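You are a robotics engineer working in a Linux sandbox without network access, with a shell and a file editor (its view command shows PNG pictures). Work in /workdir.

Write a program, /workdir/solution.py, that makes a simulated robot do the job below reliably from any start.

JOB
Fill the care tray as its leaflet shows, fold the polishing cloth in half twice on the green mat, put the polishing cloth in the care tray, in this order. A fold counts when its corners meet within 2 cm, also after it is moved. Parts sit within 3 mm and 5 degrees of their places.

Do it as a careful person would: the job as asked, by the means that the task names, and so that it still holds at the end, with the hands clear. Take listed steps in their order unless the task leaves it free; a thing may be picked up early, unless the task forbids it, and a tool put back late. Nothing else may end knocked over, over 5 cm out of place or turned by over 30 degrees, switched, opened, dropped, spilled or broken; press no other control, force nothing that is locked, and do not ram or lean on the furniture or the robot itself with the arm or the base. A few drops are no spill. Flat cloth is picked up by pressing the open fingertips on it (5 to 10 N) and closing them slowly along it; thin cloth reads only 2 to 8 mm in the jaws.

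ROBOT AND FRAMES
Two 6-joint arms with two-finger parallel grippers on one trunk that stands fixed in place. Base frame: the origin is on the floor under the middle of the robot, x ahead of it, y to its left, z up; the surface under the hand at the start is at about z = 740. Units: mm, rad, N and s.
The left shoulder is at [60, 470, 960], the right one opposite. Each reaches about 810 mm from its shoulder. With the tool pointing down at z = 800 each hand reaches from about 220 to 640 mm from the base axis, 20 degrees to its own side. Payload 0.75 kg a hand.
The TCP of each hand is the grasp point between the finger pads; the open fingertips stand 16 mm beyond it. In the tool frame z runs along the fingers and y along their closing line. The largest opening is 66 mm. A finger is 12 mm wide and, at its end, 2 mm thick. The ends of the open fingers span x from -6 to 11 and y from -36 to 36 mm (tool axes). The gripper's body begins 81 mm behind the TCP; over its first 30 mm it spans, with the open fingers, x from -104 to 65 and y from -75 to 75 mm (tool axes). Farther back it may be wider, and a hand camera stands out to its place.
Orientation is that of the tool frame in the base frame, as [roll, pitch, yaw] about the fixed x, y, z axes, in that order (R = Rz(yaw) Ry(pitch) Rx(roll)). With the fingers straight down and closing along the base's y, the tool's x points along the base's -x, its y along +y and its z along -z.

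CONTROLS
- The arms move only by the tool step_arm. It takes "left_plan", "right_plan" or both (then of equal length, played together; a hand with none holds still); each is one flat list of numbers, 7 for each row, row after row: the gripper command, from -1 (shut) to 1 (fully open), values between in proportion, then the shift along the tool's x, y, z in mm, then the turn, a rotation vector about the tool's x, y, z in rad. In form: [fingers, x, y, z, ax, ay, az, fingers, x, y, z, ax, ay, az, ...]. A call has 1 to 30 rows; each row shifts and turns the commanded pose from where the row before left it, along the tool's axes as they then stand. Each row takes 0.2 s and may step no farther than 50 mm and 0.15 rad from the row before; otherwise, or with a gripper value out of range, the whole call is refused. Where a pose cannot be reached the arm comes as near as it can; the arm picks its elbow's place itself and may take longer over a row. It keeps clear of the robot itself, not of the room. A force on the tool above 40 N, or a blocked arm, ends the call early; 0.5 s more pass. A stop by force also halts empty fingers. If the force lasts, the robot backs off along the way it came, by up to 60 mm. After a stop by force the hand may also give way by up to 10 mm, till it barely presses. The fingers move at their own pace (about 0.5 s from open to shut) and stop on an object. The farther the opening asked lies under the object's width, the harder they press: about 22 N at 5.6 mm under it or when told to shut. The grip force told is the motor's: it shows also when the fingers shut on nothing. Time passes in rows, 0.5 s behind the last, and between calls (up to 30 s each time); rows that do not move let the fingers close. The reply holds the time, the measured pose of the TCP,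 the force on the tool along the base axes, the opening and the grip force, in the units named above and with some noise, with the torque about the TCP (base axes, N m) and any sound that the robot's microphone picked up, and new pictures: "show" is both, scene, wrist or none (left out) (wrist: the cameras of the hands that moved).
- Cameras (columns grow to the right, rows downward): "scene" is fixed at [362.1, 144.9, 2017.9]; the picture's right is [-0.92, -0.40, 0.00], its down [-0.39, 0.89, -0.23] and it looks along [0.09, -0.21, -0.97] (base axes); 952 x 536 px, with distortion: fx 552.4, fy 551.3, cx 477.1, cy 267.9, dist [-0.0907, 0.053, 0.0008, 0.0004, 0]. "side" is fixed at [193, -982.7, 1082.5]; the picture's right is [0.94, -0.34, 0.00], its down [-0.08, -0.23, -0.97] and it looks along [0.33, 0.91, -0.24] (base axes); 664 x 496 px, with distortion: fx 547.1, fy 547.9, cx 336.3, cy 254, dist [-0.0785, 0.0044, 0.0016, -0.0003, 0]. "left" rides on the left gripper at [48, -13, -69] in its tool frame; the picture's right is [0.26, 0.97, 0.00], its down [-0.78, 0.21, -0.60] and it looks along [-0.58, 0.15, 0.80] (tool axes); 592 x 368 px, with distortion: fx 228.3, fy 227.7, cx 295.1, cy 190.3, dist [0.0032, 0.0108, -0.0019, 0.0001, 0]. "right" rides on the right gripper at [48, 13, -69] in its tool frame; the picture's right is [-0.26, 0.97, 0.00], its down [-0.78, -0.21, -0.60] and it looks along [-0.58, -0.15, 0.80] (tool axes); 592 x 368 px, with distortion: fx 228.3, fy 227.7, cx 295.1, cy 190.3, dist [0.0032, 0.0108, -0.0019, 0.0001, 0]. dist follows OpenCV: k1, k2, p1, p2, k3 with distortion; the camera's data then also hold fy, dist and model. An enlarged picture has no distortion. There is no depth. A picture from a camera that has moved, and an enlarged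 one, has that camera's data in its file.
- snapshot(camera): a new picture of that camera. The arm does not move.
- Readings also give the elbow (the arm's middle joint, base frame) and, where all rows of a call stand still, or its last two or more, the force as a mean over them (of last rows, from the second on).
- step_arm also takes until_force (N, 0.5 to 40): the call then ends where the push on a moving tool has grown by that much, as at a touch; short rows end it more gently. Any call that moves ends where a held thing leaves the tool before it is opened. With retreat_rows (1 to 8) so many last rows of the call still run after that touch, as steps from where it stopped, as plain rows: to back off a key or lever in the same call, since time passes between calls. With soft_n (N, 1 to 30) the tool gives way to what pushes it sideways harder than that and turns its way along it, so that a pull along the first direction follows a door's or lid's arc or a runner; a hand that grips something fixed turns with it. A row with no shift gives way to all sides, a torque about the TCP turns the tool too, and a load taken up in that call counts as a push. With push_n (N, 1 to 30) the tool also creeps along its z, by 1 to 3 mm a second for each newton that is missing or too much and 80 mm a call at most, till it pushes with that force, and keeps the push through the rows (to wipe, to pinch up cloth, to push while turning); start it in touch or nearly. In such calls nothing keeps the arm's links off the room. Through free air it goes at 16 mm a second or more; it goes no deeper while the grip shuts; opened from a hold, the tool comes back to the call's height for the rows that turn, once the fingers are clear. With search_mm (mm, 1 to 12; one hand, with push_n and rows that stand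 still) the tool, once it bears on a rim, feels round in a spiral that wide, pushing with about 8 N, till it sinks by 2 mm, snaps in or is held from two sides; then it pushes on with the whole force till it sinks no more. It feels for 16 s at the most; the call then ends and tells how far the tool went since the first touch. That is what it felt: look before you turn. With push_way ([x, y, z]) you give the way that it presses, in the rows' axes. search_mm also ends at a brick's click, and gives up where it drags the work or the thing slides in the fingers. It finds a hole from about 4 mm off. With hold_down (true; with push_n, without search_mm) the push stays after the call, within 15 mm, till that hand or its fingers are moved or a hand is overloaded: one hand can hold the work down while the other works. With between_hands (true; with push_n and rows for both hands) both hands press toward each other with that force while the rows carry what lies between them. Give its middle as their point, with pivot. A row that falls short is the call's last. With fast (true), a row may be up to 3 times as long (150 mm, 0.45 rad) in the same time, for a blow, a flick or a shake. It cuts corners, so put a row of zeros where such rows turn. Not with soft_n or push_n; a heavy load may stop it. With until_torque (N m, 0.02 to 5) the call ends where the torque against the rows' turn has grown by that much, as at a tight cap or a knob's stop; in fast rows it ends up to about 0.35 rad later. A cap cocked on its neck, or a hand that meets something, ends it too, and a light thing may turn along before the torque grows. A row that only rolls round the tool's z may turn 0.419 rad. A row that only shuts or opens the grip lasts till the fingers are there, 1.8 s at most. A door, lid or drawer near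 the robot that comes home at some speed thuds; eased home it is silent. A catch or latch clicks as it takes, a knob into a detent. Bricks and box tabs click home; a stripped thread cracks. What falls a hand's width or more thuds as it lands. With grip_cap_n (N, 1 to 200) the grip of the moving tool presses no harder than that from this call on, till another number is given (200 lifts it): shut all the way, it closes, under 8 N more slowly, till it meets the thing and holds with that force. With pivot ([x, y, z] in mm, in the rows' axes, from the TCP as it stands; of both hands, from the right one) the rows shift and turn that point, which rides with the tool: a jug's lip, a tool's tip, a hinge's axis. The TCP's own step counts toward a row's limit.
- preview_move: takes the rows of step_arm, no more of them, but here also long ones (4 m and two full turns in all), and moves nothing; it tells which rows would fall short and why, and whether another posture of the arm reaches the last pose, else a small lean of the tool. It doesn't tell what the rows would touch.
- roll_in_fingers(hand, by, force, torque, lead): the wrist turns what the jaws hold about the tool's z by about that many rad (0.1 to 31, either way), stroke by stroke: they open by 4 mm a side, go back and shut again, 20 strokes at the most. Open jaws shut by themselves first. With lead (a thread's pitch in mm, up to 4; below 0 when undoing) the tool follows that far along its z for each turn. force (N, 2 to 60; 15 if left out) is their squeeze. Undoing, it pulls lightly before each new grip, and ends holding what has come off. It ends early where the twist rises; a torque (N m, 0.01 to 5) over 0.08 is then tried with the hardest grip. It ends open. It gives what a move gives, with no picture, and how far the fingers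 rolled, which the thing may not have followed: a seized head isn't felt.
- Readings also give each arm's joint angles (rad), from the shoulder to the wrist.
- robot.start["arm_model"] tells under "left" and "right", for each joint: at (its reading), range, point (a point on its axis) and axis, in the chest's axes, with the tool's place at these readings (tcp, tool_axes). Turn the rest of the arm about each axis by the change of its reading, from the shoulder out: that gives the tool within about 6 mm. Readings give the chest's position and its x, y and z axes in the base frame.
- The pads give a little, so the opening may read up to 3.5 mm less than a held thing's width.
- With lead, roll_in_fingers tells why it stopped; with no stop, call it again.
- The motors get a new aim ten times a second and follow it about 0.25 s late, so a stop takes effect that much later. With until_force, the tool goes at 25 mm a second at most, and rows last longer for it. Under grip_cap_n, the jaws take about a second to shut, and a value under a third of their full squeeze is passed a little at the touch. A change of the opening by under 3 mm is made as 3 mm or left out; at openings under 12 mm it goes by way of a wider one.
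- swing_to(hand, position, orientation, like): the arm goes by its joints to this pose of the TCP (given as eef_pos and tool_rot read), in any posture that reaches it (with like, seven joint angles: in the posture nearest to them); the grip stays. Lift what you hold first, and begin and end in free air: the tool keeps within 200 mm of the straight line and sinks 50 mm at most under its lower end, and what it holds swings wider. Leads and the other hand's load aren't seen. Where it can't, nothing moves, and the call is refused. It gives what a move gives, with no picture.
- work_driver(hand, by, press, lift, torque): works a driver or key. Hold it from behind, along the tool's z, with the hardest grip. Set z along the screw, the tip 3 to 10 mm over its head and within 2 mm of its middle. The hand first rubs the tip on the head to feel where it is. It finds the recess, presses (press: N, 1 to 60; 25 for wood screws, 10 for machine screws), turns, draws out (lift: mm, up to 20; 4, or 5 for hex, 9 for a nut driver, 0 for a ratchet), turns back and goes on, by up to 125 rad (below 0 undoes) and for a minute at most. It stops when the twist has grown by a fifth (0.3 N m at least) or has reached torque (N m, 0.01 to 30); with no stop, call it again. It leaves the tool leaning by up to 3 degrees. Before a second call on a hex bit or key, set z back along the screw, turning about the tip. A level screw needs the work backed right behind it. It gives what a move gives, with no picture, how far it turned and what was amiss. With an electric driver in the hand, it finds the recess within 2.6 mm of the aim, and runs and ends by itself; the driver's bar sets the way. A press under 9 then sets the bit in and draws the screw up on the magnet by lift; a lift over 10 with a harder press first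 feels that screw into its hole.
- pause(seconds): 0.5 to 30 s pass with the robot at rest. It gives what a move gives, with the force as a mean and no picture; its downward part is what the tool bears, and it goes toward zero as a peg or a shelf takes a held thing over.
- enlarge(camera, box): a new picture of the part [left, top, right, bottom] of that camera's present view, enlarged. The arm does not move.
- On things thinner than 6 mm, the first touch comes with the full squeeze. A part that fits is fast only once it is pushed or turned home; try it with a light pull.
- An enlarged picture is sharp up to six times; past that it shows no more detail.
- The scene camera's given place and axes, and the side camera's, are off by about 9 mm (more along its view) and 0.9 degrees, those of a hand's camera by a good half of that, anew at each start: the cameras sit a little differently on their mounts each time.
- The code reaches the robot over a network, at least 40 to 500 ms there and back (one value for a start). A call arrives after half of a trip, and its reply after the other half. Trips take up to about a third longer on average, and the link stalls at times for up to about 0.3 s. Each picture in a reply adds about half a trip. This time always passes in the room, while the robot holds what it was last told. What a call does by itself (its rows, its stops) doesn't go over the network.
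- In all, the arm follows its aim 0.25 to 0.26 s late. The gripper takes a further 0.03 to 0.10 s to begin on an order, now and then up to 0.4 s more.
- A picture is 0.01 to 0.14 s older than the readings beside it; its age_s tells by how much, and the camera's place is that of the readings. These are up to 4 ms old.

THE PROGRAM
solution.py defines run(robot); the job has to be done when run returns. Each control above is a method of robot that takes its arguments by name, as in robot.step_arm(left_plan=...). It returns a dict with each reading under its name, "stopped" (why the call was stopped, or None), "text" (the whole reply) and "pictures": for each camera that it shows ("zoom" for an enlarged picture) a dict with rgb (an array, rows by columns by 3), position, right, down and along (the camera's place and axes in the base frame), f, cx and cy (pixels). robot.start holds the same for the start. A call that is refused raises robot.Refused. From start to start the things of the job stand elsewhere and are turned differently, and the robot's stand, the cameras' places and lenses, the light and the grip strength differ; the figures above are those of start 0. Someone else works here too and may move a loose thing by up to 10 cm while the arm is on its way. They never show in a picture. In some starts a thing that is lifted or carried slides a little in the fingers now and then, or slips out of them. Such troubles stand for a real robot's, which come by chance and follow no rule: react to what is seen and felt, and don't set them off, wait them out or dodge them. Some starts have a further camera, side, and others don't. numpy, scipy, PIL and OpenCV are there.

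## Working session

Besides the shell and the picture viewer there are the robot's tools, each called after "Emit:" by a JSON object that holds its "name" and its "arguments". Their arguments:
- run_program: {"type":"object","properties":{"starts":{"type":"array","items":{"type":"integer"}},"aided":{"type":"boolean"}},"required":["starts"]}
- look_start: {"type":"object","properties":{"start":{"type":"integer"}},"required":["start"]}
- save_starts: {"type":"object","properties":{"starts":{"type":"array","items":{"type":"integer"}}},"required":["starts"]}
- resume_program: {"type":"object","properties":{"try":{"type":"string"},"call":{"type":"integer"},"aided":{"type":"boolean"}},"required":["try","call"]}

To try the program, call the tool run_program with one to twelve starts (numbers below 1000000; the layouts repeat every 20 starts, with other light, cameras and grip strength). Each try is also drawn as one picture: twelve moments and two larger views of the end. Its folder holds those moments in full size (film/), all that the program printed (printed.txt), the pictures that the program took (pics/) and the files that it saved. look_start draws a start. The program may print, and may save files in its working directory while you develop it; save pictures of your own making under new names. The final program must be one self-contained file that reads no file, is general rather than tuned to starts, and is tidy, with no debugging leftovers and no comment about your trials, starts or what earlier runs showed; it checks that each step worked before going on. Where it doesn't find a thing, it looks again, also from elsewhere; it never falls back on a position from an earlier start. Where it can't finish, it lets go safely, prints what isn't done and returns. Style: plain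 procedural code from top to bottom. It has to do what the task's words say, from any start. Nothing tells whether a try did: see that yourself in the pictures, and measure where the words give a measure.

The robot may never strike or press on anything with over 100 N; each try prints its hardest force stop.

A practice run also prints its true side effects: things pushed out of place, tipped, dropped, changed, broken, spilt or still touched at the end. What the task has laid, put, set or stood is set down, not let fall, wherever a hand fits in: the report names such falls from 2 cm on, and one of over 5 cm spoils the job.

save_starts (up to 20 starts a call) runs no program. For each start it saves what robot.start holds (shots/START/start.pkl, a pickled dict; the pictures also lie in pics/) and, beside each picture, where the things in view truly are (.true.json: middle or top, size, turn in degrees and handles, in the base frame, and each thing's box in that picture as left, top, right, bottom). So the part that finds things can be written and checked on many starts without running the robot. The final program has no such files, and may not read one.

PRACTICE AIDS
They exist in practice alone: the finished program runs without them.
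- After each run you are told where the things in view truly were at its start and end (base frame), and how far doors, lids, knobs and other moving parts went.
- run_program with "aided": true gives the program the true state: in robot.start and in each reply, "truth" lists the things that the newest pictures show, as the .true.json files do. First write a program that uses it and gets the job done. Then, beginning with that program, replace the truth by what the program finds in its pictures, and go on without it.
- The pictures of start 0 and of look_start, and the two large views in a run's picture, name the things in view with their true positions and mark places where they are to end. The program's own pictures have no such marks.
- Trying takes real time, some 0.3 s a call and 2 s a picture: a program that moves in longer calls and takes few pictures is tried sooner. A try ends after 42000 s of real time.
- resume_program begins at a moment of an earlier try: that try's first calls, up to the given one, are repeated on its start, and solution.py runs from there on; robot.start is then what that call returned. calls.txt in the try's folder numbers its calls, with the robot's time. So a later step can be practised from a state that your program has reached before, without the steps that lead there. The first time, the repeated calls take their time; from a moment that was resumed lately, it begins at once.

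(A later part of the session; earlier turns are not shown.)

View /workdir/v/a.png

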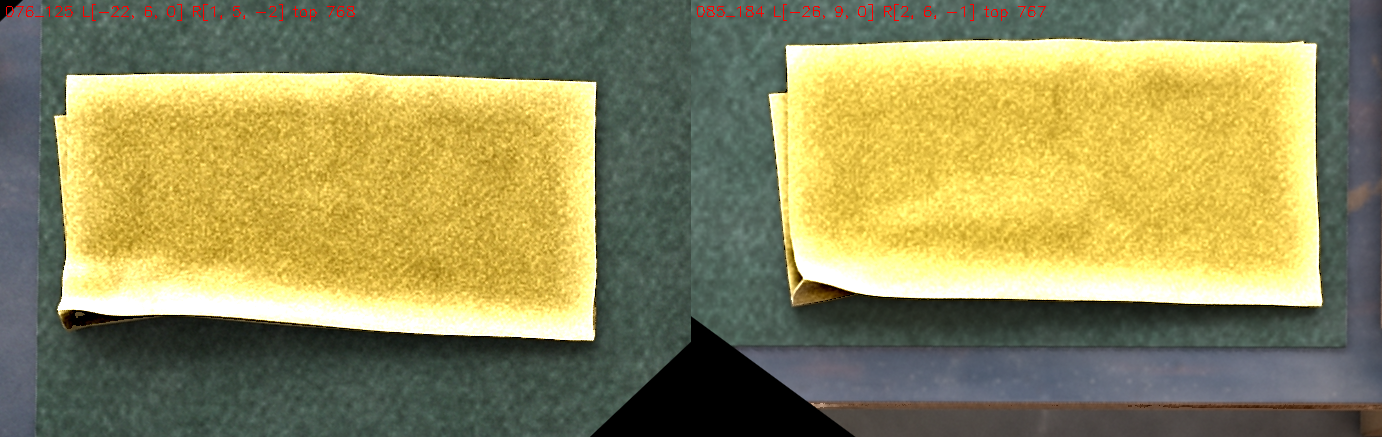

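```bash
cd /workdir && ls && wc -l s?_*.py && cat s6_cloth.py
```

```text
__pycache__
a1.py
a2.py
a3.py
a4.py
a5.py
a6.py
a7.py
bak
bak104
bak105
bak106
bak108
bak116
bak121
bak126
bak128
build.sh
c1.py
c10.py
c11.py
c2.py
c3.py
c4.py
c5.py
c6.py
c7.py
c8.py
c9.py
cand_107.py
cand_126.py
cx.py
d1.py
d10.py
d100.py
d101.py
d102.py
d103.py
d103b.py
d104.py
d105.py
d106.py
d107.py
d108.py
d109.py
d11.py
d110.py
d111.py
d112.py
d113.py
d114.py
d12.py
d13.py
d14.py
d15.py
d16.py
d17.py
d18.py
d19.py
d2.py
d20.py
d21.py
d22.py
d23.py
d24.py
d25.py
d26.py
d27.py
d28.py
d29.py
d3.py
d30.py
d31.py
d32.py
d33.py
d34.py
d35.py
d36.py
d37.py
d38.py
d39.py
d4.py
d40.py
d41.py
d42.py
d43.py
d44.py
d45.py
d46.py
d47.py
d48.py
d49.py
d5.py
d50.py
d51.py
d52.py
d53.py
d54.py
d55.py
d56.py
d57.py
d58.py
d59.py
d6.py
d60.py
d61.py
d62.py
d63.py
d64.py
d65.py
d66.py
d67.py
d68.py
d7.py
d70.py
d71.py
d72.py
d73.py
d74.py
d75.py
d76.py
d77.py
d78.py
d79.py
d8.py
d80.py
d81.py
d82.py
d83.py
d84.py
d85.py
d86.py
d87.py
d88.py
d89.py
d9.py
d90.py
d91.py
d92.py
d93.py
d94.py
d95.py
d96.py
d97.py
d98.py
d99.py
dbf.py
dd.py
dd2.py
devhook.py
dh.py
dv.py
e1.py
e2.py
e3.py
ed.py
eq.py
eq2.py
eqc.py
exp_common.py
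ff.py
final.py
force.py
good_103.py
last.sh
mkck.py
montage.py
nn.sh
old_drag.txt
old_s4_096.txt
old_s5_078.txt
old_s5_096.txt
old_s6_055.txt
old_s6_058.txt
old_s6_062.txt
old_s6_068.txt
old_s6_069_drape.txt
old_s6_073.txt
old_s6_078.txt
old_s6_084.txt
old_s6_085.txt
old_s6_096.txt
only.py
p1.py
p10.py
p11.py
p2.py
p3.py
pics
q1.py
q10.py
q11.py
q12.py
q13.py
q14.py
q15.py
q16.py
q17.py
q18.py
q18full.py
q19.py
q19full.py
q2.py
q20.py
q20full.py
q21.py
q21full.py
q22.py
q23.py
q24.py
q25.py
q26.py
q27.py
q28.py
q29.py
q3.py
q30.py
q31.py
q32.py
q4.py
q5.py
q6.py
q7.py
q8.py
q9.py
r1.py
r2.py
replay.py
rr.sh
runs
s0_head.py
s1_arm.py
s2_eye.py
s3_survey.py
s4_parts_eye.py
s5_parts.py
s6_cloth.py
s7_run.py
shots
side.sh
solution.py
ss.sh
start0
sv.sh
t1.py
t2.py
t3.py
t4.py
t88.sh
tt.sh
v
variant.txt
zz.sh
   158 s0_head.py
   221 s1_arm.py
   293 s2_eye.py
   165 s3_survey.py
   272 s4_parts_eye.py
   513 s5_parts.py
   508 s6_cloth.py
    44 s7_run.py
  2174 total
# ---------------------------------------------------------------- seeing the cloth

def cloth_points(w, view, middle, half, step):
    """The points of a level grid that the cloth covers in this picture."""
    grid = ground_grid(middle, half, step, bench_z(w) + CLOTH_TOP)
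    patch = ndimage.binary_opening(is_cloth(w, view, grid), np.ones((3, 3)))
    return grid[ndimage.binary_fill_holes(largest_patch(ndimage.binary_closing(patch, iterations=round(5 / step))))]


def cloth_outline(w, middle, half):
    """The cloth within this part of the bench: its corners (near left, near right, far right, far left) and points."""
    view = look(w, "scene", ground_grid(middle, half, 20, middle[2]).reshape(-1, 3))
    points = cloth_points(w, view, middle, half, 0.7)
    if len(points) < 3000:
        raise Setback("the cloth was not found")
    yaw = wrap(np.radians(cv2.minAreaRect(points[:, :2].astype(np.float32))[2]), np.pi / 2)
    corners = np.array([points[(points @ heading(yaw + np.radians(angle))).argmax()] for angle in (135, -135, -45, 45)])
    note('   cloth', carry(np.linalg.inv(mat_pose(w)), corners)[:, :2].round().astype(int).tolist(), 'area', round(len(points) * 0.49 / 100))
    return corners, points


def see_cloth(w):
    """Find the whole cloth, with both hands out of the way."""
    for hand in HANDS:
        park(w, hand)
    points = cloth_points(w, look(w, "scene"), mat_pose(w)[:3, 3], (350, 600), 3)
    if len(points) < 300:
        raise Setback("the cloth was not found")
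    return cloth_outline(w, (points.min(0) + points.max(0)) / 2, np.ptp(points, axis=0)[:2] / 2 + 25)


def cloth_shape(w, corners, points):
    """How far the work on the cloth has come, going by its outline."""
    share = len(points) * 0.7 ** 2 / CLOTH_SIZE ** 2
    width = np.linalg.norm(corners[[0, 2]] - corners[[1, 3]], axis=1).mean() / CLOTH_SIZE
    depth = np.linalg.norm(corners[[0, 2]] - corners[[3, 1]], axis=1).mean() / CLOTH_SIZE
    in_tray = carry(np.linalg.inv(tray_pose(w)), points)
    if ((np.abs(in_tray[:, :2]) < np.add(TRAY_HALF, 3)).all(1) & (in_tray[:, 0] > INSERT_END - 10)).mean() > 0.97:
        return "in the tray" if 0.18 < share < 0.275 else "rumpled"
    if share > 0.8:
        return "flat"
    if 0.4 < share < 0.6 and width > 0.88 and depth < 0.62:
        return "folded once"
    if 0.18 < share < 0.34 and max(width, depth) < 0.65:
        return "folded twice"
    return "rumpled"


def check_unmoved(w, points):
    """Make sure that no cloth shows outside the place where it was seen."""
    grid = ground_grid((points.min(0) + points.max(0)) / 2, np.ptp(points, axis=0)[:2] / 2 + 50, 2, points[0, 2])
    view = look(w, "scene", grid[::10, ::10].reshape(-1, 3))
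    yellow = grid[ndimage.binary_opening(is_cloth(w, view, grid), np.ones((3, 3)))]
    outside = (cKDTree(points[::7]).query(yellow)[0] > 7).sum() * 2 ** 2
    note('   outside', outside)
    if outside > 600:
        raise Setback("the cloth has been moved")


def on_outline(points, spot, inward):
    """This spot, moved along `inward` onto the mat at the cloth's outermost edge."""
    near = points[np.abs((points - spot) @ np.cross(UP, inward)) < 10]
    return spot + inward * ((near - spot) @ inward).min() + UP * (MAT_TOP - CLOTH_TOP)


def leftward_of(w, corners):
    """The way across the twice folded cloth from its open side: as it was folded, unless it has been turned since."""
    seen = unit(corners[[0, 3]].mean(0) - corners[[1, 2]].mean(0))
    return w.leftward if seen @ w.leftward > 0.995 else seen


def open_corner(w, corners, points, inward):
    """A frame on the mat at the cloth's far right corner, with x pointing away along its right edge and y inward."""
    far, near = np.cross(inward, UP), points[np.linalg.norm(points - corners[2], axis=1) < 45]
    place = far * (near @ far).max() + inward * (near @ inward).min() + UP * (bench_z(w) + MAT_TOP)
    return frame(place, np.c_[far, inward, UP])


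def read_layers(w, view, corner):
    """Seen from outside, each layer's hem is a step from dark to bright, and the top layer's is the innermost.

    Returns the top layer's corner, and how far inward the next hem lies, both from the outermost corner."""
    local = ground_grid((-18, 20), (32, 36), 0.25, 5)
    xs, ys, grid = local[:, 0, 0], local[0, :, 1], carry(corner, local)
    cloth = largest_patch(ndimage.binary_opening(is_cloth(w, view, grid), iterations=4))
    shade = np.nan_to_num(colours_at(view, grid)[..., :2].mean(-1))
    sharp, soft = (ndimage.gaussian_filter(shade, (4, width), order=(0, 1)) for width in (1.6, 8))
    labels, _ = ndimage.label((sharp - soft > 0.01) & ndimage.binary_dilation(cloth, iterations=5))
    lengths = np.array([0] + [np.ptp(xs[rows]) for rows, _ in ndimage.find_objects(labels)])
    hems = lengths[labels] > 12
    innermost = np.where(hems, ys, -99).max(1)
    end = np.argmax(np.r_[(np.diff(innermost) < -2) & (xs[1:] > -30), True]) - 4
    if innermost[end] == -99 or cloth[-1].any() or cloth[:, 0].any():
        raise Setback("the cloth's corner is not where it was")
    outermost = np.array([xs[cloth.any(1)].max(), ys[cloth[xs > -25].any(0)].min()])
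    second = ys[hems[end - 20] & (ys < innermost[end - 20] - 3.5)].max(initial=outermost[1])
    return (xs[end], innermost[end] - 2.7) - outermost, max(0, second - 1.5 - outermost[1])


# ---------------------------------------------------------------- gripping the cloth

def can_follow(w, hand, poses, gap):
    """Whether the arm can pass through these poses with the hand's body clear of everything."""
    points = hand_points(gap)
    body = points[points[:, 2] < -20]
    steps = [(start, difference(end, start)) for start, end in zip(poses, poses[1:])]
    way = [nudged(start, step * share) for start, step in steps
           for share in np.linspace(0, 1, 2 + int(np.linalg.norm(step[:3]) / 15))]
    return (within_reach(w, hand, poses[0]) and all(reach_to_spare(w, hand, pose, True) > 12 for pose in way)
            and all(room_around(w, carry(pose, body)) > 7 for pose in way[::2]))


def pressing(w, hand, force):
    """The options for pressing down, and a little toward the shoulder, or the soft arm would skid outward."""
    pose = true_pose(w, hand)
    way = unit(-UP - 0.45 * heading(bearing(pose[:3, 3] - w.arms[hand].shoulder))) @ pose[:3, :3]
    return dict(push_n=force, push_way=[float(value) for value in way])


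def hover(w, hand, pose, opening):
    w.arms[hand].gap, above = opening, shifted(pose, UP * 18)
    if np.linalg.norm(difference(above, true_pose(w, hand))[:3]) > 8:
        travel(w, hand, above)


def land(w, hand, pose, drift=0.0):
    """Bring the hovering fingertips down on this pose till they touch, and again if they are off it.

    `drift` is how far forward the soft arm tends to land."""
    aim = shifted(pose, -drift * mat_pose(w)[:3, 0])
    for attempt in range(4):
        if attempt:
            glide(w, {hand: [shifted(true_pose(w, hand), UP * 35), shifted(aim, UP * 18)]}, 8)
        glide(w, {hand: [shifted(aim, UP * 7)]}, 4)
        glide(w, {hand: [shifted(aim, -UP * 5)]}, 3, until_force=4)
        miss = (true_pose(w, hand) - pose)[:3, 3] * [1, 1, 0]
        note('   land', hand, (miss @ pose[:3, :2]).round(1))
        if (np.abs(miss @ pose[:3, :2]) < (3.5, 2.2)).all():
            return
        aim = shifted(aim, -0.4 * miss)


def shut_on_cloth(w, hand, thinnest, thickest, force):
    """Ease the push, so that the fingers can slide, and shut them fully. Returns whether they hold the cloth."""
    arm = w.arms[hand]
    note('   closed', w.reading[hand + "_finger_gap"], round(w.reading[hand + '_finger_force']))
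    waiting = w.reading[hand + "_finger_gap"] * (w.reading[hand + "_finger_force"] < 5)
    set_gap(w, {hand: [waiting] * 3 + [0, 0]}, **pressing(w, hand, force))
    if w.reading[hand + "_finger_force"] < 15 or w.reading[hand + "_finger_gap"] > thickest:
        note('   weak', w.reading[hand + "_finger_gap"], w.reading[hand + "_finger_force"])
        set_gap(w, {hand: [w.reading[hand + "_finger_gap"] + 4.5, 0, 0]})
    note('   shut', w.reading[hand + "_finger_gap"], round(w.reading[hand + '_finger_force']))
    if not thinnest < w.reading[hand + "_finger_gap"] < thickest:
        set_gap(w, {hand: [30, 30]})
        return False
    arm.load, arm.trail = w.reading[hand + "_finger_gap"], [true_pose(w, hand)]
    return True


def pinch(w, hand, pose):
    """Press the open fingertips on flat cloth and close them slowly along it."""
    for opening in PINCH_OPENINGS:
        hover(w, hand, pose, opening)
        land(w, hand, pose, 1.2)
        gaps = [*closing(opening, 10.5), 0, 0]
        play(w, {hand: [true_pose(w, hand)] * len(gaps)}, {hand: gaps}, **pressing(w, hand, 9.0))
        if shut_on_cloth(w, hand, 1.2, 5.5, 1.0):
            return
    raise Setback(f"the {hand} hand did not get the cloth")


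def fingertips(w, hand, inward):
    """The outer and the inner fingertip."""
    tips = carry(true_pose(w, hand), [(0, side * w.reading[hand + "_finger_gap"] / 2, 0) for side in (1, -1)])
    return tips[np.argsort(tips @ inward)]


def rocked(pin, inward, axes, gap, climb):
    """The pose with the inner fingertip at `pin`, and by `climb` higher than the outer one."""
    tilt = turn(np.cross(inward, UP) * np.arcsin(climb / gap))
    return frame(pin - tilt @ inward * gap / 2, tilt @ axes)


def closing(first, last):
    """Openings from the first to the last, in steps that the gripper does not leave out."""
    return np.linspace(first, last, 1 + int((first - last) / 3.3))


def rock(w, hand, inward, floor, steps, force, ahead=0.0):
    """While pressing, close toward the inner fingertip, set `ahead` by so much, with the outer one at height `floor`.

    A step gives the opening and how much higher the inner tip is. Returns the height at which the outer tip ends."""
    outer, inner = fingertips(w, hand, inward)
    level = turn(np.cross(UP, inward) * np.arcsin(unit(inner - outer)[2])) @ true_pose(w, hand)[:3, :3]
    pin = np.r_[inner[:2], floor] + inward * ahead
    track = [rocked(pin + UP * climb, inward, level, gap, climb) for gap, climb in steps]
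    play(w, {hand: track}, {hand: [gap for gap, _ in steps]}, **pressing(w, hand, force))
    return fingertips(w, hand, inward)[0, 2]


def sweep(w, hand, inward, floor, thick, depth, lack):
    """Set the pin down by `lack` farther in, and close toward it. Toward the end it comes off the cloth.

    Each step makes up for the tilt that friction has left out. If the pin slides, it is set lower."""
    gaps = closing(depth + 2 * lack, 14.6)
    climbs = thick + np.interp(gaps, (14.6, 18, 25), (2.5, 0.7, -0.2))
    rock(w, hand, inward, floor, [(gaps[0], TIP_CLEAR)] + [(gaps[0], climbs[0])] * 3, 9.0, lack)
    for step in range(1, len(gaps)):
        pin = fingertips(w, hand, inward)[1]
        rock(w, hand, inward, floor, [(gaps[k], climbs[k]) for k in (step - 1, step, step)], 9.0)
        note('   step', round(gaps[step]), ((fingertips(w, hand, inward) - pin) @ inward).round(1), np.diff(fingertips(w, hand, inward)[:, 2]).round(1), round(climbs[step], 1), (fingertips(w, hand, inward)[0, 2] - floor).round(1), w.reading[hand + '_force'])
        if (pin - fingertips(w, hand, inward)[1]) @ inward > 1:
            climbs -= 0.3


def scoop_pose(edge, inward, axes, layers, opening):
    """The pose in which a scoop at this point of the lowest layer's edge begins, with the inner fingertip down."""
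    pin = edge + inward * (SCOOP_DEPTHS[layers] + 3.5) + UP * LAYER * layers
    return rocked(pin, inward, axes, opening, LAYER * layers - 2.5)


def scoop(w, hand, points, edge, inward, axes, layers, opening):
    """Take all layers at their edge, and lift it a little.

    The inner fingertip feels how thick they are. The outer one slides along the mat up to them.
    Then the inner one pins them, so that they rise into a ridge, and comes off before the fingers shut on that."""
    hover(w, hand, scoop_pose(edge, inward, axes, layers, opening), opening)
    check_unmoved(w, points)
    land(w, hand, scoop_pose(edge, inward, axes, layers, opening))
    _where = lambda tag: note('  ', tag, ((fingertips(w, hand, inward) - edge) @ inward).round(1), (fingertips(w, hand, inward)[:, 2] - bench_z(w) - MAT_TOP).round(1), w.reading[hand + '_force'][2]) or _close(w, hand)
    set_gap(w, {hand: [opening] * 5}, **pressing(w, hand, 3.5))
    _where('felt')
    top, thick, depth = fingertips(w, hand, inward)[1, 2], LAYER * layers, SCOOP_DEPTHS[layers]
    floor = rock(w, hand, inward, top - thick, [(gap, TIP_CLEAR) for gap in [*closing(opening, depth), depth]], 3.5)
    thick = (thick + np.clip(top - floor, 0.5 * thick, 1.6 * thick)) / 2
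    _where(f'jog {top - floor:.1f}')
    lack = np.clip(depth - (fingertips(w, hand, inward)[1] - edge) @ inward, -5, 4)
    sweep(w, hand, inward, floor, thick, depth, lack if layers == 4 and abs(lack) > 1.5 else 0)
< truncated lines 503-511 >
...r of the cloth slid out of the {hand} hand")


def drag(w, hand, pose, shift):
    """Set the shut fingertips down in this pose, and slide the cloth that lies uppermost under them."""
    w.arms[hand].gap = 0.0
    travel(w, hand, shifted(pose, UP * 22))
    glide(w, {hand: [shifted(pose, UP * 14)]}, 4)
    glide(w, {hand: [pose]}, 3, until_force=3)
    first = true_pose(w, hand)  # DEV
    goal, stroke = true_pose(w, hand)[:3, 3] + shift, shift + 4 * unit(shift) + 2 * mat_pose(w)[:3, 0]
    for _ in range(3):
        glide(w, {hand: [shifted(true_pose(w, hand), stroke)]}, 3, **pressing(w, hand, 2.0))
        note('   drawn', shift[:2].round(), (true_pose(w, hand) - first)[:3, 3].round(1), 'z', round(first[2, 3] - bench_z(w) - MAT_TOP, 1))
        stroke = (goal - true_pose(w, hand)[:3, 3]) * [1, 1, 0]
        if stroke @ unit(shift) < 2.5:
            break
    glide(w, {hand: [shifted(true_pose(w, hand), UP * 30)]}, 8)


def release(w, paths, opening):
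    """Open the fingers only a little, so that the layers stay, and take them away through these poses."""
    set_gap(w, {hand: np.linspace(opening / 2.7, opening, 4) for hand in paths})
    glide(w, paths, 12)


def put_cloth_back(w):
    """Each hand that still holds the cloth goes back the way that it came, and lets go."""
    holders = [hand for hand in HANDS if w.arms[hand].load and not w.arms[hand].holds]
    if holders:
        trails = {hand: w.arms[hand].trail for hand in holders}
        count = min(len(trail) for trail in trails.values())
        ways = {hand: trail[::-1][:count - 1] + [shifted(trail[0], UP * 5)] for hand, trail in trails.items()}
        try:
            glide(w, ways, 12)
        finally:
            release(w, {hand: [true_pose(w, hand) @ frame(UP * -40)] for hand in holders}, 26)


# ---------------------------------------------------------------- folding

def first_way(w, hand, grip, offset):
    """The price of the least leaning poses by which a hand takes its end of the middle line to the front, and these."""
    side, half = SIDE[hand], CLOTH_SIZE / 2 - PINCH_INSET + 4.5
    for price, first, last in sorted((abs(first - 20) + abs(last - 20) + abs(first - last), first, last)
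                                     for first in range(16, 45, 4) for last in range(4, 29, 4)):
        poses = [grip @ frame(0, turn([0, -np.radians(first), 0]))]
        for x, z, tilt, slack in FIRST_FOLD:
            lean = np.radians(np.interp(x, (-60, 10), (last, first)))
            axes = turn([0, -np.radians(tilt), 0]) @ hand_axes(-side * np.pi / 2, lean)
            poses.append(mat_pose(w) @ frame(offset + (x, side * (half - slack), z), axes))
        poses.insert(-1, poses[-2] @ frame(UP * -35))
        if can_follow(w, hand, poses, 30):
            return price, poses
    return np.inf, None


def plan_first_fold(w, corners):
    """Each hand's poses for the first fold, placed so that the later steps are within reach too."""
    middles = {"left": corners[[0, 3]].mean(0), "right": corners[[1, 2]].mean(0)}
    across, leftward = unit(middles["left"] - middles["right"]), mat_pose(w)[:3, 1]
    grips = {hand: frame(middles[hand] - side * PINCH_INSET * across, hand_axes(bearing(-side * across)))
             for hand, side in SIDE.items()}
    best = (np.inf, None)
    for shift in (10, 20, 0, -10, -20):
        offset = np.array([max(-10, NEAREST_CREASE - w.state[0] - FIRST_FOLD[-2][0]), shift, 0])
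        middle = carry(mat_pose(w), offset + (FIRST_FOLD[-2][0] + 56, 0, MAT_TOP))
        later = second_way(w, middle + leftward * CLOTH_SIZE / 2, -leftward, CLOTH_SIZE)[0]
        later += 2 * np.degrees(stowing_way(w, middle - leftward * CLOTH_SIZE / 2, leftward, 0, SCOOP_OPENING)[0])
        if later < best[0]:
            ways = {hand: first_way(w, hand, grips[hand], offset) for hand in HANDS}
            price = later + sum(price for price, _ in ways.values()) + abs(shift - 14) / 2
            note('   plan', offset, round(later, 1), [price for price, _ in ways.values()])
            best = min(best, (price, {hand: poses for hand, (_, poses) in ways.items()}), key=lambda plan: plan[0])
    if best[1] is None:
        raise Stuck("the cloth is out of reach")
    return best[1]


def check_pinches(w, corners, grips):
    """Each ridge has to lie midway between its two corners. If one does not, let go and draw the cloth flat again."""
    far = unit(corners[[3, 2]].mean(0) - corners[[0, 1]].mean(0))
    drawn_in, _ = cloth_outline(w, corners.mean(0), (175, 175))
    skews = [(drawn_in[ends].mean(0) - true_pose(w, hand)[:3, 3]) @ far for hand, ends in zip(HANDS, ([0, 3], [1, 2]))]
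    note('   skews', np.round(skews, 1), 'lengths', ((drawn_in[[3, 2]] - drawn_in[[0, 1]]) @ far).round())
    if np.abs(skews).max() > 7 and w.repinches < REPINCHES:
        w.repinches += 1
        release(w, {hand: [shifted(true_pose(w, hand), UP * 35)] for hand in HANDS}, 30)
        for hand in HANDS:
            drag(w, hand, shifted(grips[hand], -55 * far), -42 * far)
        raise Setback("the cloth was not pinched in its middle")


def fold_first(w, corners, points):
    """Pinch both ends of the middle line, lift till the halves hang together, and lay them down toward the robot."""
    ways = plan_first_fold(w, corners)
    for hand in HANDS:
        hover(w, hand, ways[hand][0], PINCH_OPENINGS[0])
    check_unmoved(w, points)
    for hand in HANDS:
        pinch(w, hand, ways[hand][0])
    check_pinches(w, corners, {hand: ways[hand][0] for hand in HANDS})
    glide(w, {hand: [shifted(true_pose(w, hand), UP * 90), ways[hand][1]] for hand in HANDS}, 15)
    note('   hang', np.linalg.norm((true_pose(w, 'left') - true_pose(w, 'right'))[:3, 3]).round(1), [w.reading[h + k] for h in HANDS for k in ('_finger_gap', '_finger_force')])
    _hang(w)
    glide(w, {hand: ways[hand][1:6] for hand in HANDS}, 12)
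    glide(w, {hand: ways[hand][6:7] for hand in HANDS})
    release(w, {hand: [true_pose(w, hand) @ frame(UP * -35), ways[hand][-1]] for hand in HANDS}, 22)


def folding_poses(goal, inward, lean, tilt):
    """Poses that carry the gripped edge over to the point `goal` of the other one. The last two unroll the hem.

    The hem lands farther from a tilted hand; from a leaning one less far, and more to the front."""
    steps = [(239, 40, 0.15), (199, 78, 0.35), (149, 105, 0.55), (96, 72, 0.8), (46, 18, 1), (25, 38, 1), (10, 53, 1)]
    yaw = bearing(inward) + np.pi / 2
    goal = goal + (inward * (lean - tilt) - heading(yaw) * lean) / 4
    return [frame(goal - back * inward + UP * z, hand_axes(yaw, *np.radians([lean, -tilt * share])))
            for back, z, share in steps]


def second_way(w, edge, inward, length):
    """The best way to fold this edge of the strip over: price, hand, lean, tilt, and how far to pull it back first."""
    choices = [("left", tilt, pull) for tilt in range(0, 37, 6) for pull in (0, 30, 60, 90)]
    choices += [("right", tilt, 0) for tilt in (-12, 0, 12)]
    ways = [(1.5 * lean + abs(tilt + 12) + pull / 10, hand, lean, tilt, pull)
            for lean in range(0, 31, 6) for hand, tilt, pull in choices]
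    for price, hand, lean, tilt, pull in sorted(ways):
        axes, goal = hand_axes(bearing(inward) + np.pi / 2, np.radians(lean)), edge + (length - pull) * inward
        first = scoop_pose(edge, inward, axes, 2, SCOOP_OPENING)
        last = rocked(edge + inward * 40, inward, axes, 14.6, 4.5)
        swept = carry(frame(edge - inward * pull + UP * 10, first[:3, :3]), [(x, 0, 0) for x in range(-80, 81, 20)])
        if pull and not (within_reach(w, "right", frame(goal, hand_axes(0.0))) and room_around(w, swept) > 10):
            continue
        if can_follow(w, hand, [first, last] + folding_poses(goal, inward, lean, tilt), 50):
            return price, hand, lean, tilt, pull
    return np.inf, None, 0, 0, 0


def fold_second(w, corners, points):
    """Scoop up the middle of the left edge, both layers, and carry it over to the right one."""
    inward = unit(corners[2] - corners[3])
    edge = on_outline(points, corners[[0, 3]].mean(0), inward)
    goal = on_outline(points, corners[[1, 2]].mean(0), -inward)
    _, hand, lean, tilt, pull = second_way(w, edge, inward, (goal - edge) @ inward)
    if hand is None:
        raise Stuck("the folded cloth is out of reach")
    note('fold 2:', hand, 'lean', lean, 'tilt', tilt, 'pull', pull, 'length', round((goal - edge) @ inward))
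    scoop(w, hand, points, edge, inward, hand_axes(bearing(inward) + np.pi / 2, np.radians(lean)), 2, SCOOP_OPENING)
    thin = w.reading[hand + "_finger_gap"] < 3.6
    if thin and not w.scooped_again:
        w.scooped_again = True
        raise Setback(f"the {hand} hand may hold only the upper layer")
    aside = (true_pose(w, hand)[:3, 3] - edge) @ np.cross(UP, inward)
    if pull:
        raised = shifted(true_pose(w, hand), UP * 22)
        glide(w, {hand: [raised, shifted(raised, -inward * pull)]}, 10)
        corners, points = cloth_outline(w, goal - inward * (pull + 40), (100, 90))
        inward = unit((corners[[1, 2]].mean(0) + aside * np.cross(UP, inward) - true_pose(w, hand)[:3, 3]) * [1, 1, 0])
        before = goal  # DEV
        goal = on_outline(points, corners[[1, 2]].mean(0), -inward)
        note('   pulled', (goal - before).round(), 'yaw', np.degrees(bearing(inward)).round(1), 'taut', ((goal - true_pose(w, hand)[:3, 3]) @ inward).round(1)); _judge(w, 'FOLD1')
    w.lower_edge, w.lower_corner, w.leftward, w.overhang = goal, corners[2], -inward, None
    poses = folding_poses(goal + aside * np.cross(UP, inward) - 10 * thin * inward, inward, lean, tilt)
    glide(w, {hand: poses[:-2]}, 12)
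    note('   laid', (true_pose(w, hand) - poses[-3])[:3, 3].round(), w.reading[hand + '_finger_gap'])
    set_gap(w, {hand: np.linspace(12, 32, 4)})
    glide(w, {hand: poses[-2:]}, 12)


def leaning_to_reach(w, base, spot, yaw, gap):
    """The least leaning pose in which the right hand reaches this spot of the frame `base`."""
    for lean in np.radians(np.arange(0, 43, 6)):
        pose = base @ frame(spot, hand_axes(yaw, lean))
        if can_follow(w, "right", [pose, shifted(pose, UP * 30)], gap):
            return pose
    raise Setback("the cloth's corner is out of reach")


def square_cloth(w):
    """Look at the four corners from close by. If they lie apart, slide the upper two toward the lower two."""
    corners, points = see_cloth(w)
    unmoved = np.linalg.norm(w.lower_edge + 75 * w.leftward - corners.mean(0)) < 25
    if w.overhang is None:
        outermost = on_outline(points, w.lower_edge, w.leftward) if unmoved else w.lower_edge
        w.overhang = np.clip((w.lower_edge - outermost) @ w.leftward, -3, 30)
    overhang = max(0, w.overhang, unmoved * ((w.lower_corner - corners[2]) @ w.leftward + 1))
    for enough in (13, 16, 18, 20, np.inf):
        corner = open_corner(w, corners, points, leftward_of(w, corners))
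        if enough > 13: _judge(w, f'FOLD2 sq{enough}')  # DEV
        w.arms["right"].gap = OPEN
        travel(w, "right", leaning_to_reach(w, corner, (-22, 15, 50), np.pi / 2, OPEN))
        view = look(w, "right", carry(corner, [(x, y, z) for x in (-60, 14) for y in (-16, 56) for z in (0, 12)]))
        _keep_corner(w, view, corner, enough)
        top, second = read_layers(w, view, corner)
        short, beyond = top[1] - overhang, overhang - second
        apart = np.hypot(top[0], max(short, beyond + 4))
        shift = np.array([max(0, -8 - top[0]), min(1 + (beyond - short) / 2, np.inf if beyond > 12 else 0), 0])
        note('   layers', top, round(second, 1), 'overhang', round(overhang, 1), 'shift', shift[:2].round(), 'apart', round(apart, 1))
        if apart < enough or np.linalg.norm(shift) < 3.5:
            break
        drag(w, "right", leaning_to_reach(w, corner, (top[0] - 28, top[1] + 25, 0), 0, 0), corner[:3, :3] @ shift)
        overhang = max(0, overhang - max(0, shift[1])) + max(0, -0.7 * shift[1] - second)
        w.overhang -= max(0.15 * shift[1], shift[1])
        corners, points = see_cloth(w)
    if apart > 20:
        print("The cloth's corners could not be brought within 2 cm of each other.")


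def stowing_way(w, edge, inward, aside, opening):
    """The least lean with which the right hand can take the folded cloth to the bay, and its poses."""
    yaw = bearing(inward) - np.pi / 2
    lifts = [(45, 45, 12), (65, 100, 15), (60, 160, 15)]
    steps = [(63, 160, 15), (66, 112, 17), (36, 82, 20), (-1, 62, 22), (-33, 48, 22)]
    for lean in np.radians([0, 6, 12, 18, 24, 30, 38]):
        poses = [scoop_pose(edge, inward, hand_axes(yaw, lean), 4, opening)]
        poses += [frame(edge + along * inward + UP * z, hand_axes(yaw, lean, np.radians(tilt)))
                  for along, z, tilt in lifts]
        poses += [tray_pose(w) @ frame((BAY_MIDDLE + aside, y, TRAY_FLOOR + z), hand_axes(0, lean, np.radians(tilt)))
                  for y, z, tilt in steps]
        if can_follow(w, "right", poses[:4], opening) and can_follow(w, "right", poses[3:], 32):
            return lean, poses
    return np.inf, None


def stow_cloth(w, corners, points):
    """Scoop up all four layers at their open side, let them hang over the bay and lay them down in it."""
    hand, inward = "right", leftward_of(w, corners)
    edge = on_outline(points, corners[[1, 2]].mean(0) + np.cross(inward, UP), inward) + w.overhang * inward
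    opening, aside = min(OPEN, SCOOP_OPENING + max(0, w.overhang - 3)), (edge - corners.mean(0)) @ np.cross(inward, UP)
    see_tray(w)
    lean, poses = stowing_way(w, edge, inward, aside, opening)
    if poses is None:
        raise Stuck("the folded cloth is out of reach")
    note('carry: lean', np.degrees(lean).round(), 'overhang', round(w.overhang, 1))
    planned = tray_pose(w)
    scoop(w, hand, points, edge, inward, hand_axes(bearing(inward) - np.pi / 2, lean), 4, opening)
    glide(w, {hand: poses[1:4]}, 15)
    track_tray(w)
    note('   tray', difference(tray_pose(w), planned)[[0, 1, 5]] * [1, 1, 57])
    poses = [tray_pose(w) @ np.linalg.inv(planned) @ pose for pose in poses]
    glide(w, {hand: poses[4:5]}, 15)
    note('   over', w.reading[hand + '_finger_gap'])
    glide(w, {hand: poses[5:]}, 10)
    release(w, {hand: [true_pose(w, hand) @ frame(UP * -60)]}, 32)


def change_cloth(w, work, before, after):
    """Do this work on the cloth, if it has the shape for it, and see what has come of it."""
    corners, points = see_cloth(w)
    if cloth_shape(w, corners, points) == before:
        try:
            work(w, corners, points)
        finally:
            put_cloth_back(w)
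        corners, points = see_cloth(w)
    shape = cloth_shape(w, corners, points)
    _judge(w, {'folded once': 'FOLD1', 'folded twice': 'FOLD2', 'in the tray': 'BAY'}[after])
    if shape == before:
        raise Setback(f"the cloth is still {before}")
    if shape != after:
        raise Stuck(f"the cloth is {shape} instead of {after}")
```

```bash
cd /workdir && cat s0_head.py s7_run.py && cat p11.py force.py r1.py build.sh
```

```text
"""Fill the care tray, fold the polishing cloth twice and lay it in the tray.

Lengths are in mm. A pose is a 4 x 4 matrix in the base frame. A hand's pose is that of its
tip frame: the tool's axes, with the origin midway between the two fingertips.
"""
import re
from types import SimpleNamespace

import cv2
import numpy as np
from scipy import ndimage
from scipy.spatial import cKDTree
from scipy.spatial.transform import Rotation

HANDS = ("left", "right")
SIDE = {"left": 1, "right": -1}
UP = np.array([0.0, 0.0, 1.0])
ANY_TURN = np.radians(np.arange(0, 360, 15))

# The robot.
TIP = np.array([3.8, 0.0, 16.0])            # the tip frame's origin, from the TCP
OPEN = 66.0
TRUNK_FRONT = 190.0                         # a wrist has to stay ahead of this
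HAND_BODY = [((-30, 30), (-75, 75), (-97, -108)),               # x, y and z ranges of the fingers' rail,
             ((38, 66), (-32, 32), (-76, -100)),                # the camera
             ((-110, -30), (-40, 40), (-112, -123))]            # and the motor
FINGER = [(0, -5, 5, 0, 2), (-43, -22, 15, 4.5, 23), (-52, -26, 21, 5, 27),     # sections: z, x range, y range
          (-64, -30, 24, 6, 27), (-97, -25, 15, 8, 27)]
MOVING_JOINTS = [0, 1, 3, 4, 5, 6]
FRICTION = np.radians([0.14, 0.05, 0.42, 0.18, 0.22, 0.18])     # how far a joint trails its aim,
LOAD_FRICTION = np.radians([0.0, 0.48, 0.0, 0.0, 0.0, 0.0])     # how much more for a lever of 300 mm,
DROOP = np.radians([0.0, 0.62, 0.53, 0.4, 0.4, 0.0])            # and its sag for that lever

# The bench. Heights count from the bench top, places in the tray from the tray's middle.
BENCH_Z = 740.0
MAT_HALF, MAT_TOP, CLOTH_TOP = (175.0, 180.0), 2.0, 3.6
TRAY_HALF, TRAY_TOP, TRAY_FLOOR, TRAY_WALL = (165.0, 106.0), 30.0, 4.0, 6.0
INSERT_TOP, INSERT_END, HOLE_DEPTH = 22.0, -48.0, 16.0
BAY_MIDDLE = 56.0
CLEARANCE = 0.7

# The cloth.
CLOTH_SIZE = 288.0
PINCH_INSET = 22.0                          # how far inside its side edges the flat cloth is pinched
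PINCH_OPENINGS = (38.5, 41.0, 46.0)
REPINCHES = 3                               # how often a pinch off the middle is made anew
LAYER = 0.7                                 # the thickness of a layer of cloth under a fingertip
SCOOP_DEPTHS = {2: 35.5, 4: 38.0}           # how far inside their edge so many layers are pinned for a scoop
SCOOP_OPENING = 52.0
TIP_CLEAR = 6.0                             # a fingertip that high over the mat is off the cloth
NEAREST_CREASE = 322.0                      # the first crease lies at least that far ahead of the robot
FIRST_FOLD = [                              # the hands' way over the mat: x, height, tilt in degrees, slack
    (10, 155, 0, 0), (0, 125, 10, 0), (-60, 75, 26, 0), (-110, 30, 32, 0), (-145, 12, 32, 0), (-145, 12, 32, 4),
    (-150, 130, 0, -10)]

# The parts, in the leaflet's order. Round ones are stacks of (colour, from height, to height,
# lower radius, upper radius); the sticks are boxes. "hole" is the place shown on the leaflet,
# "width" what goes into that hole, and "grips" the heights at which the fingertips may hold.
PARTS = {
    "polish tin": dict(hole=(-121, 66), width=50, height=36, grips=(31,), stack=[
        ("green", 0, 26, 25, 25), ("grey", 26, 35, 25.5, 25.5), ("white", 35, 35.1, 25.5, 25.5)]),
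    "wax brush": dict(hole=(-136, 4), width=24, height=82, grips=(34, 50), stack=[
        ("wood", 0, 30, 10.8, 12), ("wood", 30, 44, 12, 11), ("grey", 44, 56, 11, 11),
        ("black", 56, 76, 10, 13.3), ("black", 76, 82, 13.3, 10.5)]),
    "oil bottle": dict(hole=(-73, 20), width=32, height=88.4, grips=(42, 54), stack=[
        ("amber", 0, 3, 14.5, 16), ("amber", 3, 60, 16, 16), ("amber", 60, 72, 16, 9.5),
        ("white", 72, 87.4, 9.7, 9.7), ("white", 87.4, 88.4, 9.7, 8.7)]),
    "beech pen": dict(hole=(-69, -35), width=16, height=96, grips=(48, 74), stack=[
        ("labelled", 0, 62, 8, 8), ("beech", 62, 94.5, 8.5, 8.5), ("beech", 94.5, 96, 8.5, 7.6)]),
    "white pen": dict(hole=(-69, -80), width=16, height=96, grips=(48, 74), stack=[
        ("labelled", 0, 62, 8, 8), ("white", 62, 94.5, 8.5, 8.5), ("white", 94.5, 96, 8.5, 7.6)]),
    "beech stick": dict(hole=(-124, -36), box=(8, 12), width=24, height=60, grips=(40, 51), colour="beech"),
    "white stick": dict(hole=(-124, -80), box=(8, 12), width=24, height=60, grips=(40, 51), colour="white"),
}
STAND = dict(box=(20, 60), height=22, colour="wood")

# Colours as (brightness, red over green, blue over green) in logs, against the mat, and their spread.
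COLOURS = {
    "white": ((0.38, 0.24, 0.07), (0.2, 0.05, 0.06)), "beech": ((0.16, 0.56, -0.19), (0.26, 0.085, 0.08)),
    "amber": ((-0.25, 0.64, -0.25), (0.2, 0.11, 0.18)), "wood": ((0.1, 0.4, -0.17), (0.26, 0.045, 0.06)),
    "black": ((-0.36, 0.32, 0.05), (0.25, 0.05, 0.06)), "green": ((-0.28, -0.11, -0.05), (0.18, 0.1, 0.07)),
}

# Where the unknowns lie in the vector that the pictures refine. The first four are the mat's x, y, z and yaw.
TRAY, SCENE = slice(4, 7), slice(7, 13)
ARM = {"left": slice(13, 37), "right": slice(37, 61)}
UNKNOWNS = 61
SLACK_SPREAD = np.r_[[0.5] * 3, np.radians([0.12] * 3)]


class Stuck(Exception):
    """The job cannot go on."""


class Setback(Exception):
    """A step did not work: lift the hands, look again and repeat it."""


# ---------------------------------------------------------------- geometry

def turn(vector):
    return cv2.Rodrigues(np.asarray(vector, float))[0]


def turn_of(matrix):
    return Rotation.from_matrix(matrix).as_rotvec()


def frame(place, axes=None):
    pose = np.eye(4)
    pose[:3, 3] = place
    if axes is not None:
        pose[:3, :3] = axes
    return pose


def carry(pose, points):
    return np.asarray(points, float) @ pose[:3, :3].T + pose[:3, 3]


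def shifted(pose, shift):
    return frame(pose[:3, 3] + shift, pose[:3, :3])


def nudged(pose, twist):
    return frame(pose[:3, 3] + twist[:3], turn(twist[3:]) @ pose[:3, :3])


def difference(pose, start):
    return np.r_[pose[:3, 3] - start[:3, 3], turn_of(pose[:3, :3] @ start[:3, :3].T)]


def heading(angle):
    return np.array([np.cos(angle), np.sin(angle), 0.0])


def bearing(vector):
    return np.arctan2(vector[1], vector[0])


def wrap(angle, period=2 * np.pi):
    return (angle + period / 2) % period - period / 2


def unit(vectors):
    return vectors / (np.linalg.norm(vectors, axis=-1, keepdims=True) + 1e-12)


def squared_up(matrix):
    u, _, v = np.linalg.svd(matrix)
    return u @ v


def hand_axes(yaw, lean=0.0, side_lean=0.0):
    """Fingers down, the camera looking toward yaw; a lean swings the fingertips that way."""
    return turn(UP * yaw) @ turn([side_lean, 0, 0]) @ turn([0, -lean, 0]) @ np.diag([-1.0, 1.0, -1.0])


# ---------------------------------------------------------------- the job

def persist(w, step, *arguments, tries=8):
    """Repeat a step after each setback, that often at the most."""
    for attempt in range(tries):
        try:
            for hand in HANDS if attempt else ():
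                rise(w, hand, 130)
            return step(w, *arguments)
        except Setback as setback:
            print(f"Trying again: {setback}.")
            note('SETBACK', setback, len(w.robot.log))
    raise Stuck(f"a step failed {tries} times")


def clear_hands(w):
    """Set down what a hand still holds, and take both hands away."""
    for hand in HANDS:
        name = w.arms[hand].holds
        if name:
            set_down(w, hand, standing_places(name, relay_spot(w, name)))
        park(w, hand)


def run(robot):
    w = begin(robot)
    steps = [("finding the mat and the tray", survey)]
    steps += [(f"putting the {name} in the tray", bring_to_tray, name) for name in PARTS]
    steps += [("checking the filled tray", check_tray),
              ("folding the cloth once", change_cloth, fold_first, "flat", "folded once"),
              ("folding it a second time", change_cloth, fold_second, "folded once", "folded twice"),
              ("squaring its corners", square_cloth),
              ("putting it in the tray", change_cloth, stow_cloth, "folded twice", "in the tray")]
    for index, (_, *step) in enumerate(steps):
        try:
            persist(w, *step)
        except (Stuck, robot.Refused) as trouble:
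            print(f"Stopped: {trouble}. Not done: {', '.join(step[0] for step in steps[index:])}.")
            try:
                persist(w, clear_hands, tries=3)
            except (Stuck, robot.Refused) as trouble:
                print(f"The hands could not be taken away: {trouble}.")
            return
    print("The parts and the folded cloth are in the tray.")

REPINCHES = 0
_pinch = pinch
def pinch(w, hand, pose):
    k = _start_no() % 4
    if hand == HANDS[k % 2]:
        pose = shifted(pose, mat_pose(w)[:3, 0] * (12, -10)[k // 2]); note('FORCED offset', hand, (12, -10)[k // 2])
    _pinch(w, hand, pose)
def even_out(w):
    k = _start_no() % 4; hand = HANDS[k % 2]; a, b = ((0, 3), (1, 2))[k % 2]
    for n in range(3):
        corners, points = see_cloth(w); _judge(w, 'FOLD1'); r = _last_truth(w); C = _mine(w, r, _truth(r)['polishing cloth']['own_corners'])
        miss = (C[a] - C[b]) * [1, 1, 0]
        if np.linalg.norm(miss) < 7: break
        far = unit(corners[b] - corners[a]); inward = np.cross(far, UP) * SIDE[hand]
        depth = 62 if miss @ far < 0 else 80
        spot = corners[a] + far * depth + inward * 28 - UP * 1.6
        shift = far * (miss @ far) * 0.9 + inward * (miss @ inward) * depth / 144
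        for lean in np.radians(np.arange(0, 43, 6)):
            pose = frame(spot, hand_axes(0, lean))
            if can_follow(w, hand, [pose, shifted(pose, shift), shifted(pose, UP * 30)], 0): break
        note('EVEN', hand, shift.round(), 'lean', np.degrees(lean).round()); drag(w, hand, pose, shift)
    else: see_cloth(w); _judge(w, 'FOLD1')
def run(robot):
    w = begin(robot); persist(w, survey)
    find_parts(w); w.step_no = 8
    for step in [(change_cloth, fold_first, "flat", "folded once"), (even_out,), (change_cloth, fold_second, "folded once", "folded twice")]:
        try: persist(w, *step)
        except Stuck as e:
            if 'reach' not in str(e): raise
            note('FAKE'); _fake(w); persist(w, *step)

_pinch, _plan = pinch, plan_first_fold
def pinch(w, hand, pose):
    k = (_start_no() + w.repinches) % 4
    if w.repinches < 2 and hand == HANDS[k % 2]:
        pose = shifted(pose, mat_pose(w)[:3, 0] * (8.5, -8.5)[k // 2]); note('FORCED offset', hand, (8.5, -8.5)[k // 2])
    _pinch(w, hand, pose)
def plan_first_fold(w, corners):
    r = _last_truth(w); c = _truth(r)['polishing cloth']; C = _mine(w, r, c['own_corners'])
    note('CYCLE', w.repinches, 'sides', np.linalg.norm(C[[0, 1]] - C[[3, 2]], axis=1).round(), np.linalg.norm(C[[0, 3]] - C[[1, 2]], axis=1).round(), 'top', c['top_z'], 'middle', (C.mean(0) - mat_pose(w)[:3, 3]).round())
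    try: return _plan(w, corners)
    except Stuck:
        if len(w.seated) == len(PARTS): raise
        note('FAKE'); _fake(w); return _plan(w, corners)

_begin, _persist = begin, persist
def begin(robot):
    w = _begin(robot); m = _truth(robot.start).get('green mat_top'); w.true_mat = m['top'] if m else None; w.step_no = 0
    return w
def persist(w, step, *arguments, **kw):
    _persist(w, step, *arguments, **kw); w.step_no += 1; _save(w, f'step{w.step_no}')
#!/bin/bash
cd /workdir; cat s[0-8]_*.py "$@" devhook.py > solution.py; python3 -m py_compile solution.py
```

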